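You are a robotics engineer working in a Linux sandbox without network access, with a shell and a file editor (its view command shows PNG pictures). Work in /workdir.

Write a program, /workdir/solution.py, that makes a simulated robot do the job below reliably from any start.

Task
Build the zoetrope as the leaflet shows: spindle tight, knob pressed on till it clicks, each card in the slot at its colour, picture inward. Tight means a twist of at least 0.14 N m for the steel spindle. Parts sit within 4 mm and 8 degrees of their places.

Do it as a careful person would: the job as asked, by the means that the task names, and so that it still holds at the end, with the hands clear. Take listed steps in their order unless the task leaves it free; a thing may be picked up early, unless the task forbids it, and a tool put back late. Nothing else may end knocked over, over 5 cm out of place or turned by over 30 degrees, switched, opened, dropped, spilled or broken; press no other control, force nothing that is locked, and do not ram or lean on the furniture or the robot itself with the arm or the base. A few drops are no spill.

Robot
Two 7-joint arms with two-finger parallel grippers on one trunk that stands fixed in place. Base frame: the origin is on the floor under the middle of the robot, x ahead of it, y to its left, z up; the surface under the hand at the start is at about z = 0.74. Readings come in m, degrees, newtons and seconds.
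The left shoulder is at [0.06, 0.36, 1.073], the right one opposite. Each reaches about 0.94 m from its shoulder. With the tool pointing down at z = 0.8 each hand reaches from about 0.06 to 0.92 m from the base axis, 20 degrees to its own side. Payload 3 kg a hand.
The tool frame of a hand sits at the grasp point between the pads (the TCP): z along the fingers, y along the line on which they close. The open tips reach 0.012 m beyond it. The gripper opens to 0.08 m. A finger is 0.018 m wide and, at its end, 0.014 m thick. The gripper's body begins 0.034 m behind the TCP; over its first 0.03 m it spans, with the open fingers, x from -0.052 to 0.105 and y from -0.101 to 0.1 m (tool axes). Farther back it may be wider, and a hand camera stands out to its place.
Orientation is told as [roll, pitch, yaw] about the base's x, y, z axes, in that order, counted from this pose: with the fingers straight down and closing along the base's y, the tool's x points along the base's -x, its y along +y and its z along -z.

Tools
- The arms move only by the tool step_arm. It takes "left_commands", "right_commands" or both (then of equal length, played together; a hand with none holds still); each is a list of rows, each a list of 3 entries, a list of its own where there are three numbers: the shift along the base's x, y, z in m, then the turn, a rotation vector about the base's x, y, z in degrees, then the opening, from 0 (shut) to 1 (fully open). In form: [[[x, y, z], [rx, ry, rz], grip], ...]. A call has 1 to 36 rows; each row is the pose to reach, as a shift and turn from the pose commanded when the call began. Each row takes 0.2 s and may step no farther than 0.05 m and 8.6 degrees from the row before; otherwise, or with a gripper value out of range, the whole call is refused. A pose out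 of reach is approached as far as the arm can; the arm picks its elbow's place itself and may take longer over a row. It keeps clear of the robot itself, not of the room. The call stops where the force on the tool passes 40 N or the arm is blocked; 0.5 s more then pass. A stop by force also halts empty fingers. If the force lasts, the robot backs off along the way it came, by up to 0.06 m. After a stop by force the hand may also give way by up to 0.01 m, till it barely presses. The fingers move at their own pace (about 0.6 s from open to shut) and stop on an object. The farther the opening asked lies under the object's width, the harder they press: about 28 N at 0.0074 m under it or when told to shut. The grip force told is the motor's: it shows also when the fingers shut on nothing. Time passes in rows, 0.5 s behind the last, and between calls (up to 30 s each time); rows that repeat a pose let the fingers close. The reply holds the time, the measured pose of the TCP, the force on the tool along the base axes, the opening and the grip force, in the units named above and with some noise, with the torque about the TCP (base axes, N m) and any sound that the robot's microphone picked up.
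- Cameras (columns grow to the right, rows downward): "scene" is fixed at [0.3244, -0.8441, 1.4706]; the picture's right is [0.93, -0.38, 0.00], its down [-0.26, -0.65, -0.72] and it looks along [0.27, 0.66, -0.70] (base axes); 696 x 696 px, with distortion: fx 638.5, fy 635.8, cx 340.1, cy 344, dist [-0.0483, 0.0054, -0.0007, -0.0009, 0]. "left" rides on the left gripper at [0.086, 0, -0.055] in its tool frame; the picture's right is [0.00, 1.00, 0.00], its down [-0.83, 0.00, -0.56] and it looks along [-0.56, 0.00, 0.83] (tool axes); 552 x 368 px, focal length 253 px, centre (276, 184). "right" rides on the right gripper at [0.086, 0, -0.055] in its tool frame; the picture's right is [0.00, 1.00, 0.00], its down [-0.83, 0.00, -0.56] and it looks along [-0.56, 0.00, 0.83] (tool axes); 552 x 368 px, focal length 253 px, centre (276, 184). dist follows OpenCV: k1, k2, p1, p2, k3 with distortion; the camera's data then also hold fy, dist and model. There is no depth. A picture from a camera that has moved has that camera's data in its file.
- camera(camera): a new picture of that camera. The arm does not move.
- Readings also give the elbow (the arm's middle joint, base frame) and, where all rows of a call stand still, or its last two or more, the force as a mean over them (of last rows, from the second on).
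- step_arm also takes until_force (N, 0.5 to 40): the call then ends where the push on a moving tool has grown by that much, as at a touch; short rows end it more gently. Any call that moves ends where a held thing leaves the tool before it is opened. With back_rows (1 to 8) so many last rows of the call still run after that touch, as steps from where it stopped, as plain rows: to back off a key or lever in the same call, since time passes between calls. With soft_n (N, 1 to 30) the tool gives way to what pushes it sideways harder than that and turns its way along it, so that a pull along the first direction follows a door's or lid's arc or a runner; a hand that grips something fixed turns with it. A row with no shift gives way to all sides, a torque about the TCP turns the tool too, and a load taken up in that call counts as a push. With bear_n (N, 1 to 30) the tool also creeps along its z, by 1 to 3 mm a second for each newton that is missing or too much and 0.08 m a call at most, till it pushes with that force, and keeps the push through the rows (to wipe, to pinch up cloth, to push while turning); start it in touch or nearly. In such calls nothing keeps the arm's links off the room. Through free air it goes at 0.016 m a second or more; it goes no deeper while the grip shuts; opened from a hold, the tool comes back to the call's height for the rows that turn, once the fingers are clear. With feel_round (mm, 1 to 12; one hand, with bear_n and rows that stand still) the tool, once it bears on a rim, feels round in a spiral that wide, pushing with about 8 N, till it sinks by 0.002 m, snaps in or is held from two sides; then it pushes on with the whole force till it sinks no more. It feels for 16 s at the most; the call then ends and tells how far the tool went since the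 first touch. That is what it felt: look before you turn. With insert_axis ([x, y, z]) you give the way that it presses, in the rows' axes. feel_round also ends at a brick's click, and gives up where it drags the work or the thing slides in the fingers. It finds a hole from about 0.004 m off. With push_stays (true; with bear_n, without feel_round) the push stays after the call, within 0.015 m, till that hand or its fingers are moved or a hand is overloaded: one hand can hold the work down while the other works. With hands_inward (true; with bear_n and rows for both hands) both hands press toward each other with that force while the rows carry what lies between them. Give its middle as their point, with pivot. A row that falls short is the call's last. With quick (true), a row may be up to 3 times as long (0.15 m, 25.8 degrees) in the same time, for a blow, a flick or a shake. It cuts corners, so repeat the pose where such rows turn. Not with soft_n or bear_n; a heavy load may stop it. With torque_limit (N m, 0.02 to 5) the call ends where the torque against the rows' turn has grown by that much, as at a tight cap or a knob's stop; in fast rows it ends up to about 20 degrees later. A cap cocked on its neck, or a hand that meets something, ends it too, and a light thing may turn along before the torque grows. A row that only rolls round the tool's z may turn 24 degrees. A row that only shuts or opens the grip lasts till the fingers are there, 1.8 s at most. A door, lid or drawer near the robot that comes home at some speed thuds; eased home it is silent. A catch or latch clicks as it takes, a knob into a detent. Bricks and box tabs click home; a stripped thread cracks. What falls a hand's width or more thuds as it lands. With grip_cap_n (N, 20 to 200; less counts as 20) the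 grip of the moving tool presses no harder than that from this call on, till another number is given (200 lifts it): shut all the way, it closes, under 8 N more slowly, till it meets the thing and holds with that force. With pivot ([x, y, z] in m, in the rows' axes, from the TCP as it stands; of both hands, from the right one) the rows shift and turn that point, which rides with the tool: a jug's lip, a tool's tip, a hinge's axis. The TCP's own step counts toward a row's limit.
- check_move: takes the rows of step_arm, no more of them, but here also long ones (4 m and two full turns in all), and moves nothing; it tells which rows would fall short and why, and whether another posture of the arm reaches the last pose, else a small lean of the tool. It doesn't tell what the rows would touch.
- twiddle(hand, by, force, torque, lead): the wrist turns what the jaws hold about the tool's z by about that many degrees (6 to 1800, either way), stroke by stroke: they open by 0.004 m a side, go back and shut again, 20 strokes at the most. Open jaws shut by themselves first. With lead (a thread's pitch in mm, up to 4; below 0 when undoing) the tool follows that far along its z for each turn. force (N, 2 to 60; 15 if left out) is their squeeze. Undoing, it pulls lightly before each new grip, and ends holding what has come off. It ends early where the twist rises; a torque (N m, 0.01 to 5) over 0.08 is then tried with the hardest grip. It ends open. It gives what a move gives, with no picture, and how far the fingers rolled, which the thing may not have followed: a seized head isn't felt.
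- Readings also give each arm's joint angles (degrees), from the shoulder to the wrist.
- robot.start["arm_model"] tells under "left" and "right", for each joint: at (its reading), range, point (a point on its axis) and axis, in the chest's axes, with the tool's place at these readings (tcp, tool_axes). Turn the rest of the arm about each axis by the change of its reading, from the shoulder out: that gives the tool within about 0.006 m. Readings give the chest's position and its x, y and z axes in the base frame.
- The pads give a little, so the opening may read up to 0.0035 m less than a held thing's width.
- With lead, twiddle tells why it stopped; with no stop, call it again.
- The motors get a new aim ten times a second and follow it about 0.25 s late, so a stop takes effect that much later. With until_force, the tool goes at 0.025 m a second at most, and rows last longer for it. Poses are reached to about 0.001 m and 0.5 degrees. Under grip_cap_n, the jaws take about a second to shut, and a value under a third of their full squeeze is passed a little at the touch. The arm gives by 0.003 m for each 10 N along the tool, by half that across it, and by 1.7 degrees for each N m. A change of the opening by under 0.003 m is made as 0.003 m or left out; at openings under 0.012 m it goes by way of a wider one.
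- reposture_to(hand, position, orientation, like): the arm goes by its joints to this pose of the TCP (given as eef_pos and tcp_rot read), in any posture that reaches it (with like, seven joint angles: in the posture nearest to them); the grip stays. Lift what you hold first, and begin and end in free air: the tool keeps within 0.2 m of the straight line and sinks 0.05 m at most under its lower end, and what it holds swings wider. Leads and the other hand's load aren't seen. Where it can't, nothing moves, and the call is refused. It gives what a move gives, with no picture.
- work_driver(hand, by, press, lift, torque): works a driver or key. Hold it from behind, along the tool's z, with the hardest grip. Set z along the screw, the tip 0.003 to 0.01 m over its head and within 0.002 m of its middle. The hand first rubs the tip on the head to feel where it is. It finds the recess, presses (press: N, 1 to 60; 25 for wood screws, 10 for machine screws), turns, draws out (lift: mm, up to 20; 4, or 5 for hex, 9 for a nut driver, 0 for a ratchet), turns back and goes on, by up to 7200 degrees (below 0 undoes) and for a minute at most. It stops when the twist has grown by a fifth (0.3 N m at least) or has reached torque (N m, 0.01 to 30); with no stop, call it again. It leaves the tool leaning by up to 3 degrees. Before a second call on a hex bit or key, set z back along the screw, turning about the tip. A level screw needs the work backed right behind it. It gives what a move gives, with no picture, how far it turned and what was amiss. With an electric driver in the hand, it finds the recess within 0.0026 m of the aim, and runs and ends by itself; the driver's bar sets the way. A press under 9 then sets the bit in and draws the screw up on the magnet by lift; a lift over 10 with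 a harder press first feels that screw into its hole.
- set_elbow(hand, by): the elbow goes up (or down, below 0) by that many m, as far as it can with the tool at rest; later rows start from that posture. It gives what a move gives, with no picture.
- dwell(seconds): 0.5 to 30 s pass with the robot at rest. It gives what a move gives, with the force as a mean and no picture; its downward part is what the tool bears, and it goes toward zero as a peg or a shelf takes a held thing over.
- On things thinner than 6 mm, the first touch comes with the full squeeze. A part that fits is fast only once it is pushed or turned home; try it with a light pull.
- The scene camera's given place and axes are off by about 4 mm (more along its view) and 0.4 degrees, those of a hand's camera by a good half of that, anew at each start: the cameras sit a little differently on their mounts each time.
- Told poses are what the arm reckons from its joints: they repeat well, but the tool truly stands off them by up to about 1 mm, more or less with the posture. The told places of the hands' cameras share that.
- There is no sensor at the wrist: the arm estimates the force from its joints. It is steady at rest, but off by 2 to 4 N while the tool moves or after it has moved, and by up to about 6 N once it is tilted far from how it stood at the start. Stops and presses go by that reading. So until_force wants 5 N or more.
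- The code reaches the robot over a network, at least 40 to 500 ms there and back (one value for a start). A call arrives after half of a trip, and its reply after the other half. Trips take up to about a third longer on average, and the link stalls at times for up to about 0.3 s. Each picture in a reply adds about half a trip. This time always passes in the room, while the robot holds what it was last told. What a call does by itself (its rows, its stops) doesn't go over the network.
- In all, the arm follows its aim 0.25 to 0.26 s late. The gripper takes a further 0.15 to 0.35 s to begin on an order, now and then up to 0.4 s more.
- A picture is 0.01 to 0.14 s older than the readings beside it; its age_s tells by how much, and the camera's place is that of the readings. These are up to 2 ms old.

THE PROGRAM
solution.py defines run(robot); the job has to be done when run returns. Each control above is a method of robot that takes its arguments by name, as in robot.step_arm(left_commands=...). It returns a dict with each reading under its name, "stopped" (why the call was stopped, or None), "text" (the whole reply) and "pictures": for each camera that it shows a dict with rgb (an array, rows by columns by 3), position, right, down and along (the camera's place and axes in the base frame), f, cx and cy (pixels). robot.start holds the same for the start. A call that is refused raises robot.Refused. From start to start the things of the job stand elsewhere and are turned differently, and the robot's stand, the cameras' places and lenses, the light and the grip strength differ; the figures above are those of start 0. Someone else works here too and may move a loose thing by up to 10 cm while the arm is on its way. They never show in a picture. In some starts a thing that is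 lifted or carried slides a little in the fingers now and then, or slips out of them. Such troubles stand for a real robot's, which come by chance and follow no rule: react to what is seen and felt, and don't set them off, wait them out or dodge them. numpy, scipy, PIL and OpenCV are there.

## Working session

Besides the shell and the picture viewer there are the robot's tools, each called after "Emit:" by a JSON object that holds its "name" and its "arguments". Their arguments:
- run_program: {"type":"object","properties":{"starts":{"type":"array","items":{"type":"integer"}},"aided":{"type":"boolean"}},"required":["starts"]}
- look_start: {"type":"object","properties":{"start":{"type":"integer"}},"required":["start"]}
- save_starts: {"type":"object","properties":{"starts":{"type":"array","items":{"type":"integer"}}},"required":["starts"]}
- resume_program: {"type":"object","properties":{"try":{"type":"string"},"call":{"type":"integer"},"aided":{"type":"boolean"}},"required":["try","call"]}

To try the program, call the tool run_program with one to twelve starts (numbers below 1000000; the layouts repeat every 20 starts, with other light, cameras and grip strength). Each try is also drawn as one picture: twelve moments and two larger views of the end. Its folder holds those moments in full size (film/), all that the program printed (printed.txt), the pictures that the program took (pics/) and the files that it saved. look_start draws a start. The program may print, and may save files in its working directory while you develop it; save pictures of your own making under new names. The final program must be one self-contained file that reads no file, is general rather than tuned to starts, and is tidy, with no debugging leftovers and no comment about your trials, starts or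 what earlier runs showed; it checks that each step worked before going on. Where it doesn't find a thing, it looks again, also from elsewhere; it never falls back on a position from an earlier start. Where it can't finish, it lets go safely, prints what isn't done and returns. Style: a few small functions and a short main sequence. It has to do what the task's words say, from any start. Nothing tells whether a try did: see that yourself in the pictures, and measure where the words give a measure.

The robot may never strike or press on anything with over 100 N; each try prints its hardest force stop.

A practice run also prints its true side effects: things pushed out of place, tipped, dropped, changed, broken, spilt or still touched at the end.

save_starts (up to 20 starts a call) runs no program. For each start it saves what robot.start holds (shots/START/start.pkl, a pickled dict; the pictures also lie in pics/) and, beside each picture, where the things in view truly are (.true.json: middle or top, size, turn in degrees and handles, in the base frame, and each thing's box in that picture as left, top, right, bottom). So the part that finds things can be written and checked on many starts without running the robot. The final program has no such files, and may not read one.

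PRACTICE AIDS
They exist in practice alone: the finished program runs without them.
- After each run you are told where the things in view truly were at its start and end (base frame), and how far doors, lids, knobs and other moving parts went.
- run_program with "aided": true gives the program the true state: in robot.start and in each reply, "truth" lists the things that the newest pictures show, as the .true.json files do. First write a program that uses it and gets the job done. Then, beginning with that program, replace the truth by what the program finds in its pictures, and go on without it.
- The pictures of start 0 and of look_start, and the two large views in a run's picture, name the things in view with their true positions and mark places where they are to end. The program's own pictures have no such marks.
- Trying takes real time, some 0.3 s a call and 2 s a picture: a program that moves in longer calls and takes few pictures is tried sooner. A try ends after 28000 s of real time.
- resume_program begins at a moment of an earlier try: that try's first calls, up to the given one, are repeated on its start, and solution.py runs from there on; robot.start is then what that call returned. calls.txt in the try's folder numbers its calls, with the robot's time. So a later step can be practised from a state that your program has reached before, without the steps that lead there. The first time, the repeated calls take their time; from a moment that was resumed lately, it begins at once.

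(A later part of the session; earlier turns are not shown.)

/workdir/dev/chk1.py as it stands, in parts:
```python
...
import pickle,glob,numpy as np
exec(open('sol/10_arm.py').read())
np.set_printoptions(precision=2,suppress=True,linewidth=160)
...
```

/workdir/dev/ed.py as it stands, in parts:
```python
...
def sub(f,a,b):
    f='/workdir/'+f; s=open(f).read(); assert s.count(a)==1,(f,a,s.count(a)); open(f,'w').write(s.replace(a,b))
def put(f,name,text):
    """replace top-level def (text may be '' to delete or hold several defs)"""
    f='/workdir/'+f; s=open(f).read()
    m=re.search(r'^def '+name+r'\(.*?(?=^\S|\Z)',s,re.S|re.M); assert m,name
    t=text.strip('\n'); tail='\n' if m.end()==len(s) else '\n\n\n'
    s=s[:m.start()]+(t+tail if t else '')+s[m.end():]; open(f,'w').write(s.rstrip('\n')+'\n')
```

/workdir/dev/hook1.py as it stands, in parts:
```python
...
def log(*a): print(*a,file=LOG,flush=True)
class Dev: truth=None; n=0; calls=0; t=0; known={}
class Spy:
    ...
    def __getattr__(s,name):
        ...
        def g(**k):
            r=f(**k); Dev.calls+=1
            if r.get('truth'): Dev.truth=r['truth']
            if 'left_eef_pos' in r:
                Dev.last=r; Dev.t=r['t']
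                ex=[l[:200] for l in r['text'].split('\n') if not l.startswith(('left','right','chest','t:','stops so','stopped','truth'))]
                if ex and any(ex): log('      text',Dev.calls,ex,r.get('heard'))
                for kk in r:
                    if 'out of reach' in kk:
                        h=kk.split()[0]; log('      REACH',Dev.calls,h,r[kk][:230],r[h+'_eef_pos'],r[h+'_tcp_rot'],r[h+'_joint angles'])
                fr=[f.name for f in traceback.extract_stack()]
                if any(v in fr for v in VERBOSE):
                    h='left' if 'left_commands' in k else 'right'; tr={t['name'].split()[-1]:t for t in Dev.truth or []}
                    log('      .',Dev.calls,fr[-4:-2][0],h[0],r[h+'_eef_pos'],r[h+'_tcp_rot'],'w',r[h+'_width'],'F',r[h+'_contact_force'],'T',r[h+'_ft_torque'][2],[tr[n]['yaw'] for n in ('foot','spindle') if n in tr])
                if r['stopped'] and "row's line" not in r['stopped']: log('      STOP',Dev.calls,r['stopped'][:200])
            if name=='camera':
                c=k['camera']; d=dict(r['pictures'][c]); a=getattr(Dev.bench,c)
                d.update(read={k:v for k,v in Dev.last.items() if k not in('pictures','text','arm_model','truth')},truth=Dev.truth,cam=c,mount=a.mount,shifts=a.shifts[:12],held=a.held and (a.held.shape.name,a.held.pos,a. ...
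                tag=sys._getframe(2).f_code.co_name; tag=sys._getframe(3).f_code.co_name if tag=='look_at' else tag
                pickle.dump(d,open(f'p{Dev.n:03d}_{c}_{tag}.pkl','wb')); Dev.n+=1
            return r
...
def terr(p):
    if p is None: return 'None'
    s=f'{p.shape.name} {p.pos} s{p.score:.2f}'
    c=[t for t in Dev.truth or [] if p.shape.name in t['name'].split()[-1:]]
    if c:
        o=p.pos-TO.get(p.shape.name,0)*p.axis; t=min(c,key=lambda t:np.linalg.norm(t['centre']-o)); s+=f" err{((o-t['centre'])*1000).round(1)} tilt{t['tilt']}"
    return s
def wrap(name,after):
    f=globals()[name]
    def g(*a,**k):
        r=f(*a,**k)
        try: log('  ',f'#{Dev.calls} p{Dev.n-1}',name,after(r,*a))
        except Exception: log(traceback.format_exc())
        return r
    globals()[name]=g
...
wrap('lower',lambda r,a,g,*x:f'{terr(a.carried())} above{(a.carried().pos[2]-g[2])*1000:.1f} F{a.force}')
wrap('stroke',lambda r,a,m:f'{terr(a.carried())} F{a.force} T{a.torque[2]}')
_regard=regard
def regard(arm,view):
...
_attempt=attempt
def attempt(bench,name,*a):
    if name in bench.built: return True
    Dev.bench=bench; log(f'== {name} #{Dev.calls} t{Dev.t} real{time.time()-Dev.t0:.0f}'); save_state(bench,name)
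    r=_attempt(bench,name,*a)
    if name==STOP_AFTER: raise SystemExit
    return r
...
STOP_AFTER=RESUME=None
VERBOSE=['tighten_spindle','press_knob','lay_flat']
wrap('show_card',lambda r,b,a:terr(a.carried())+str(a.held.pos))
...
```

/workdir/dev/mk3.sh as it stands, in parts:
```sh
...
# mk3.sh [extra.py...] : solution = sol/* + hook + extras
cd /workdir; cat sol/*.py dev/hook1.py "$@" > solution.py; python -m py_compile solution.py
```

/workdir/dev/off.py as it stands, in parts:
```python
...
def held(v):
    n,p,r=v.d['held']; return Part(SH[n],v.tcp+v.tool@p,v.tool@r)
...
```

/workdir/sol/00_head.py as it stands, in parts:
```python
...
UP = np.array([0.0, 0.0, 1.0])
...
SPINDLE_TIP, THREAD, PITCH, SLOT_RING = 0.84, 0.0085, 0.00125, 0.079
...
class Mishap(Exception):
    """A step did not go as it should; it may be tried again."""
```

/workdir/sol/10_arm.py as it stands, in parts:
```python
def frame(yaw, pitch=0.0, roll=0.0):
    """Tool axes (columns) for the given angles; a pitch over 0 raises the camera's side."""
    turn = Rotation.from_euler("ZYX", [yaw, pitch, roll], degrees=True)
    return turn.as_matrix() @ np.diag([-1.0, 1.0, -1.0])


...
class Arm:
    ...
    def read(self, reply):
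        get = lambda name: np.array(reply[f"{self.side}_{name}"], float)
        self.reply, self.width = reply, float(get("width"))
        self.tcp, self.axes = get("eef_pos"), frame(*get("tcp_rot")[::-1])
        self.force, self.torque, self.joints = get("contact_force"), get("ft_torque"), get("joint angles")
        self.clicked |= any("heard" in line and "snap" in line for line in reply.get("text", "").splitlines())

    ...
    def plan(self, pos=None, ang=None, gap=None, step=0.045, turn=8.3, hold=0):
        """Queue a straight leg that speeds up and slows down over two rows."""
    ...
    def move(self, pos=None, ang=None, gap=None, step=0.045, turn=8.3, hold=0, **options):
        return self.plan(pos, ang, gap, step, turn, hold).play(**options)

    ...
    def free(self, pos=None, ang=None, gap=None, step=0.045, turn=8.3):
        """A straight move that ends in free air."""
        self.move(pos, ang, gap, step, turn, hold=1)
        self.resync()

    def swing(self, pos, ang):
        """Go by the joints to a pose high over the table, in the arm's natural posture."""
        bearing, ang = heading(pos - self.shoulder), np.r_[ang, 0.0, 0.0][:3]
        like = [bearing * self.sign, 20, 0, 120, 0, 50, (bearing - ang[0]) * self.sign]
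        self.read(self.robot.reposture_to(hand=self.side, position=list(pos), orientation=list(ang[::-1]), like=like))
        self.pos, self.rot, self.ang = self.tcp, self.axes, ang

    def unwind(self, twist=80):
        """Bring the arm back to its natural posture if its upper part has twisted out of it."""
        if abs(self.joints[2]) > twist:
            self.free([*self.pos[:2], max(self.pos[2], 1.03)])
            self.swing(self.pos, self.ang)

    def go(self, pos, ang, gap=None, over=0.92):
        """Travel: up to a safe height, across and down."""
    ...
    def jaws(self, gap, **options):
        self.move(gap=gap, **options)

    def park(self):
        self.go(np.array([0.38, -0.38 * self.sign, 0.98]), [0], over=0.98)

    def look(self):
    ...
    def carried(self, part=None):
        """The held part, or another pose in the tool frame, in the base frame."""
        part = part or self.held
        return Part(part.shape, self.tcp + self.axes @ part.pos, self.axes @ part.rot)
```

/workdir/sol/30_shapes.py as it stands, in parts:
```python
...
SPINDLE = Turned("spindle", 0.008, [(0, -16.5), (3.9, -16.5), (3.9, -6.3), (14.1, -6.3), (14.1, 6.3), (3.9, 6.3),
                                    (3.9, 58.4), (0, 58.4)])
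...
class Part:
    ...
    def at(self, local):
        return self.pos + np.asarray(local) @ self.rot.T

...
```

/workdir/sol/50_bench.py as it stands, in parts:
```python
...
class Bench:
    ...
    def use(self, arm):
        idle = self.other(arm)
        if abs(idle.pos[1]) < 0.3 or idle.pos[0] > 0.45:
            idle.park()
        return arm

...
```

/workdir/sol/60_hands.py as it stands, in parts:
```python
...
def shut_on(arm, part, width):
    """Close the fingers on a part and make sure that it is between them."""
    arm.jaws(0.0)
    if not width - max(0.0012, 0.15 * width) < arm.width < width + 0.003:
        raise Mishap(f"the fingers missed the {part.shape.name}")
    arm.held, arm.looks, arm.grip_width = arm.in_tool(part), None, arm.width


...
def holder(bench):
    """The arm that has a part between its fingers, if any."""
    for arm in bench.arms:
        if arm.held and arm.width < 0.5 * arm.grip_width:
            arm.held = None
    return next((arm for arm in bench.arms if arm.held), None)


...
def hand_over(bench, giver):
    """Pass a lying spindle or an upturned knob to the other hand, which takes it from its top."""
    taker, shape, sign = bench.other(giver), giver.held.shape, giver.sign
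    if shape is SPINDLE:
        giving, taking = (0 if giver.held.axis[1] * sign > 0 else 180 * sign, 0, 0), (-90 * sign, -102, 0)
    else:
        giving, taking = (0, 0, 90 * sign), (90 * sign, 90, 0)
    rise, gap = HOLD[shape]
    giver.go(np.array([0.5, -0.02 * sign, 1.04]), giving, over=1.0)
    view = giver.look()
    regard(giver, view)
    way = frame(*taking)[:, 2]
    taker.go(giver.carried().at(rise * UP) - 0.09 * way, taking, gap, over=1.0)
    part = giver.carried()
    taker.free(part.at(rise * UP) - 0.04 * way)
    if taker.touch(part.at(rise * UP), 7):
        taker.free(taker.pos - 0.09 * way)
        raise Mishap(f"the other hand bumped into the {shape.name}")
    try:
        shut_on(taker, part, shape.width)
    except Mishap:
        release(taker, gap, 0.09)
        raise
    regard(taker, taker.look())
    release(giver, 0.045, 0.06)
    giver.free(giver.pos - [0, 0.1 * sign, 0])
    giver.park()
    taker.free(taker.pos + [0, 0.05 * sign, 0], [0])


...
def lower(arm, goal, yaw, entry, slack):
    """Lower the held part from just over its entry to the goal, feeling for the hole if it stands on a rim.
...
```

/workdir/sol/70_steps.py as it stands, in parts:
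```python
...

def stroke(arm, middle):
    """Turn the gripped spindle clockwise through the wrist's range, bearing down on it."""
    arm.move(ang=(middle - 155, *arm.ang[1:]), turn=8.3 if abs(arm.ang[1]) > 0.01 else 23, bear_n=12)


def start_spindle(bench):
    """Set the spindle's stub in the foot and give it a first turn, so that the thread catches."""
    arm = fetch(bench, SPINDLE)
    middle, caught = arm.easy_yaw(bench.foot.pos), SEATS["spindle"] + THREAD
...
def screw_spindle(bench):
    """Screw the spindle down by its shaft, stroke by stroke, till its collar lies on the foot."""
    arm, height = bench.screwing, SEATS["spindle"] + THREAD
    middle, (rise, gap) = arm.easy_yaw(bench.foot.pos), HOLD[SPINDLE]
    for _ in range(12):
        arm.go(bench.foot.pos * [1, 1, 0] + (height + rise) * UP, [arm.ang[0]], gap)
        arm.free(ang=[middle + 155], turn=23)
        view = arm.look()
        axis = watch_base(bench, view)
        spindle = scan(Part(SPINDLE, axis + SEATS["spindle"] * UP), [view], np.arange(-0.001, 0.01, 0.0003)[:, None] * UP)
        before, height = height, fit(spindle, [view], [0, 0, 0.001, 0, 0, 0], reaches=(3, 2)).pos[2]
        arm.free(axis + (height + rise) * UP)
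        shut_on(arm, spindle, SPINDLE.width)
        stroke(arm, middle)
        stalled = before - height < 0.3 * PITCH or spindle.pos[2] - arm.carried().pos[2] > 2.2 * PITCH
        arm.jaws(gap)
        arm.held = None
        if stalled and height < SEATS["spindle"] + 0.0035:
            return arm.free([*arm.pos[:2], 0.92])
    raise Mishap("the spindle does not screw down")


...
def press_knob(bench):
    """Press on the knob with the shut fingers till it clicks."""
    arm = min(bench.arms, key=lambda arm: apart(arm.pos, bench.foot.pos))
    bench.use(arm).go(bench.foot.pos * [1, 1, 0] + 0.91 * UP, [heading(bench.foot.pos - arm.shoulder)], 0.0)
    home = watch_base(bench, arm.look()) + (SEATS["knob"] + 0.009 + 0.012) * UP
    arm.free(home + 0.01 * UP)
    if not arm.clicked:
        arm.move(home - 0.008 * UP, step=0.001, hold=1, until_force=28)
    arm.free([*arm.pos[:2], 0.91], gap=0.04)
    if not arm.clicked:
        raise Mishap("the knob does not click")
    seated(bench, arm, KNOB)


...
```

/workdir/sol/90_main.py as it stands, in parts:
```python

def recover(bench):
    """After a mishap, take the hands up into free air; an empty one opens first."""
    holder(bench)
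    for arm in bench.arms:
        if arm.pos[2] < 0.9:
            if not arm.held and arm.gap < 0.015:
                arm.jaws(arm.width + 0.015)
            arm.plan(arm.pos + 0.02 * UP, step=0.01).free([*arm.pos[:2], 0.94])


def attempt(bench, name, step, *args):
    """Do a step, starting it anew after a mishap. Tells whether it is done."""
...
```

```bash
cd /workdir; cat > /tmp/e.py <<'E'
exec(open('/workdir/dev/ed.py').read())
f='sol/70_steps.py'
sub(f,'''    arm.free(home + 0.01 * UP)
    if not arm.clicked:
        arm.move(home - 0.008 * UP, step=0.001, hold=1, until_force=28)
''','''    arm.free(home + 0.008 * UP)
    for depth in np.arange(0.002, 0.021, 0.002):
        if not arm.clicked and arm.force[2] < 31:
            arm.move(home - depth * UP, step=0.0015, hold=2)
''')
sub(f,'''        shut_on(arm, spindle, SPINDLE.width)
        stroke(arm, middle)
        stalled = before - height < 0.3 * PITCH or spindle.pos[2] - arm.carried().pos[2] > 2.2 * PITCH
        arm.jaws(gap)
        arm.held = None
''','''        shut_on(arm, None, SPINDLE)
        stroke(arm, middle)
        stalled = before - height < 0.3 * PITCH or height + rise - arm.tcp[2] > 2.2 * PITCH
        arm.jaws(gap)
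''') if 0 else None
sub(f,'''        shut_on(arm, spindle, SPINDLE.width)
        stroke(arm, middle)
        stalled = before - height < 0.3 * PITCH or spindle.pos[2] - arm.carried().pos[2] > 2.2 * PITCH
        arm.jaws(gap)
        arm.held = None
''','''        shut_on(arm, spindle, SPINDLE.width)
        arm.held, start = None, arm.tcp[2]  # it is fast in the foot, not a load to be lifted
        stroke(arm, middle)
        stalled = before - height < 0.3 * PITCH or start - arm.tcp[2] > 2.2 * PITCH
        arm.jaws(gap)
''')
sub(f,'''    stroke(arm, middle)
    if arm.carried().pos[2] > caught:
        arm.move(ang=(middle + 155, *arm.ang[1:]))
        raise Mishap("the spindle's thread does not catch")
    arm.jaws(0.026)
    arm.held, bench.screwing = None, arm
    bench.guesses.pop(SPINDLE)
''','''    stroke(arm, middle)
    if arm.carried().pos[2] > caught:
        arm.move(ang=(middle + 155, *arm.ang[1:]))
        raise Mishap("the spindle's thread does not catch")
    arm.jaws(0.026)
    arm.held, bench.screwing = None, arm
    bench.guesses.pop(SPINDLE)
''')
f='sol/10_arm.py'
sub(f,'''        self.go(np.array([0.38, -0.38 * self.sign, 0.98]), [0], over=0.98)
''','''        self.free([*self.pos[:2], max(self.pos[2], 0.99)])
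        self.swing(np.array([0.38, -0.38 * self.sign, 0.99]), [0])
''')
f='sol/60_hands.py'
sub(f,'''    taker.go(giver.carried().at(rise * UP) - 0.09 * way, taking, gap, over=1.0)
    part = giver.carried()
    taker.free(part.at(rise * UP) - 0.04 * way)
''','''    part = giver.carried()
    taker.park()
    taker.swing(part.at(rise * UP) - 0.14 * way, taking)
    taker.free(part.at(rise * UP) - 0.04 * way, gap=gap)
''')
sub(f,'''    taker.free(taker.pos + [0, 0.05 * sign, 0], [0])
''','''    taker.swing(np.array([0.55, 0.12 * sign, 1.04]), [0])
''')
f='sol/50_bench.py'
sub(f,'''        if abs(idle.pos[1]) < 0.3 or idle.pos[0] > 0.45:''','''        if abs(idle.pos[1]) < 0.3 or idle.pos[0] > 0.42:''')
f='sol/90_main.py'
put(f,'recover','''
def recover(bench):
    """After a mishap, take the hands up into free air; one without a load opens first."""
    holder(bench)
    for arm in bench.arms:
        if arm.pos[2] < 0.9:
            if not arm.held and arm.gap < 0.015:
                arm.jaws(arm.width + 0.015, grip_cap_n=200)
            arm.plan(arm.pos + 0.02 * UP, step=0.01).free([*arm.pos[:2], 0.94])
        arm.unwind(60)
''')
f='dev/hook1.py'
sub(f,'''                fr=[f.name''','''                for h in ('left','right'):
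                    a=getattr(getattr(Dev,'bench',None),h,None)
                    if a is not None and a.held and r.get('truth'):
                        ax=frame(*r[h+'_tcp_rot'][::-1]); tcp=np.array(r[h+'_eef_pos'])
                        c=[t for t in r['truth'] if t['name'].split()[-1]==a.held.shape.name]
                        if c:
                            t=min(c,key=lambda t:np.linalg.norm(t['centre']-tcp)); rel=(t['centre']-tcp)@ax; o=Dev.known.get(h)
                            if o and o[0]==t['name'] and o[2]==Dev.calls-1 and np.linalg.norm(rel-o[1])>.002: log('      SLIDE',Dev.calls,t['name'][:8],((rel-o[1])*1000).round(1),'tilt',t['tilt'],'z',tcp[2],traceback.extract_stack()[-4].name,traceback.extract_stack()[-5].name)
                            Dev.known[h]=(t['name'],rel,Dev.calls)
                if name=='reposture_to': log('      swing',Dev.calls,k['hand'][0],np.round(k['position'],2),np.round(r[k['hand']+'_joint angles']).astype(int),traceback.extract_stack()[-3].name)
                fr=[f.name''')
sub(f,"VERBOSE=['tighten_spindle','press_knob','lay_flat']","VERBOSE=[]")
sub(f,'''wrap('stroke',lambda r,a,m:f'{terr(a.carried())} F{a.force} T{a.torque[2]}')\n''','')
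sub(f,"def attempt(bench,name,*a):\n","_lower=lower\ndef lower(arm,goal,*a):\n    try: return _lower(arm,goal,*a)\n    except Mishap:\n        if arm.held: log('   lower failed',terr(arm.carried()),goal,arm.force,arm.joints)\n        raise\ndef attempt(bench,name,*a):\n")
E
python /tmp/e.py; dev/mk3.sh
```

```text
(no output)
```

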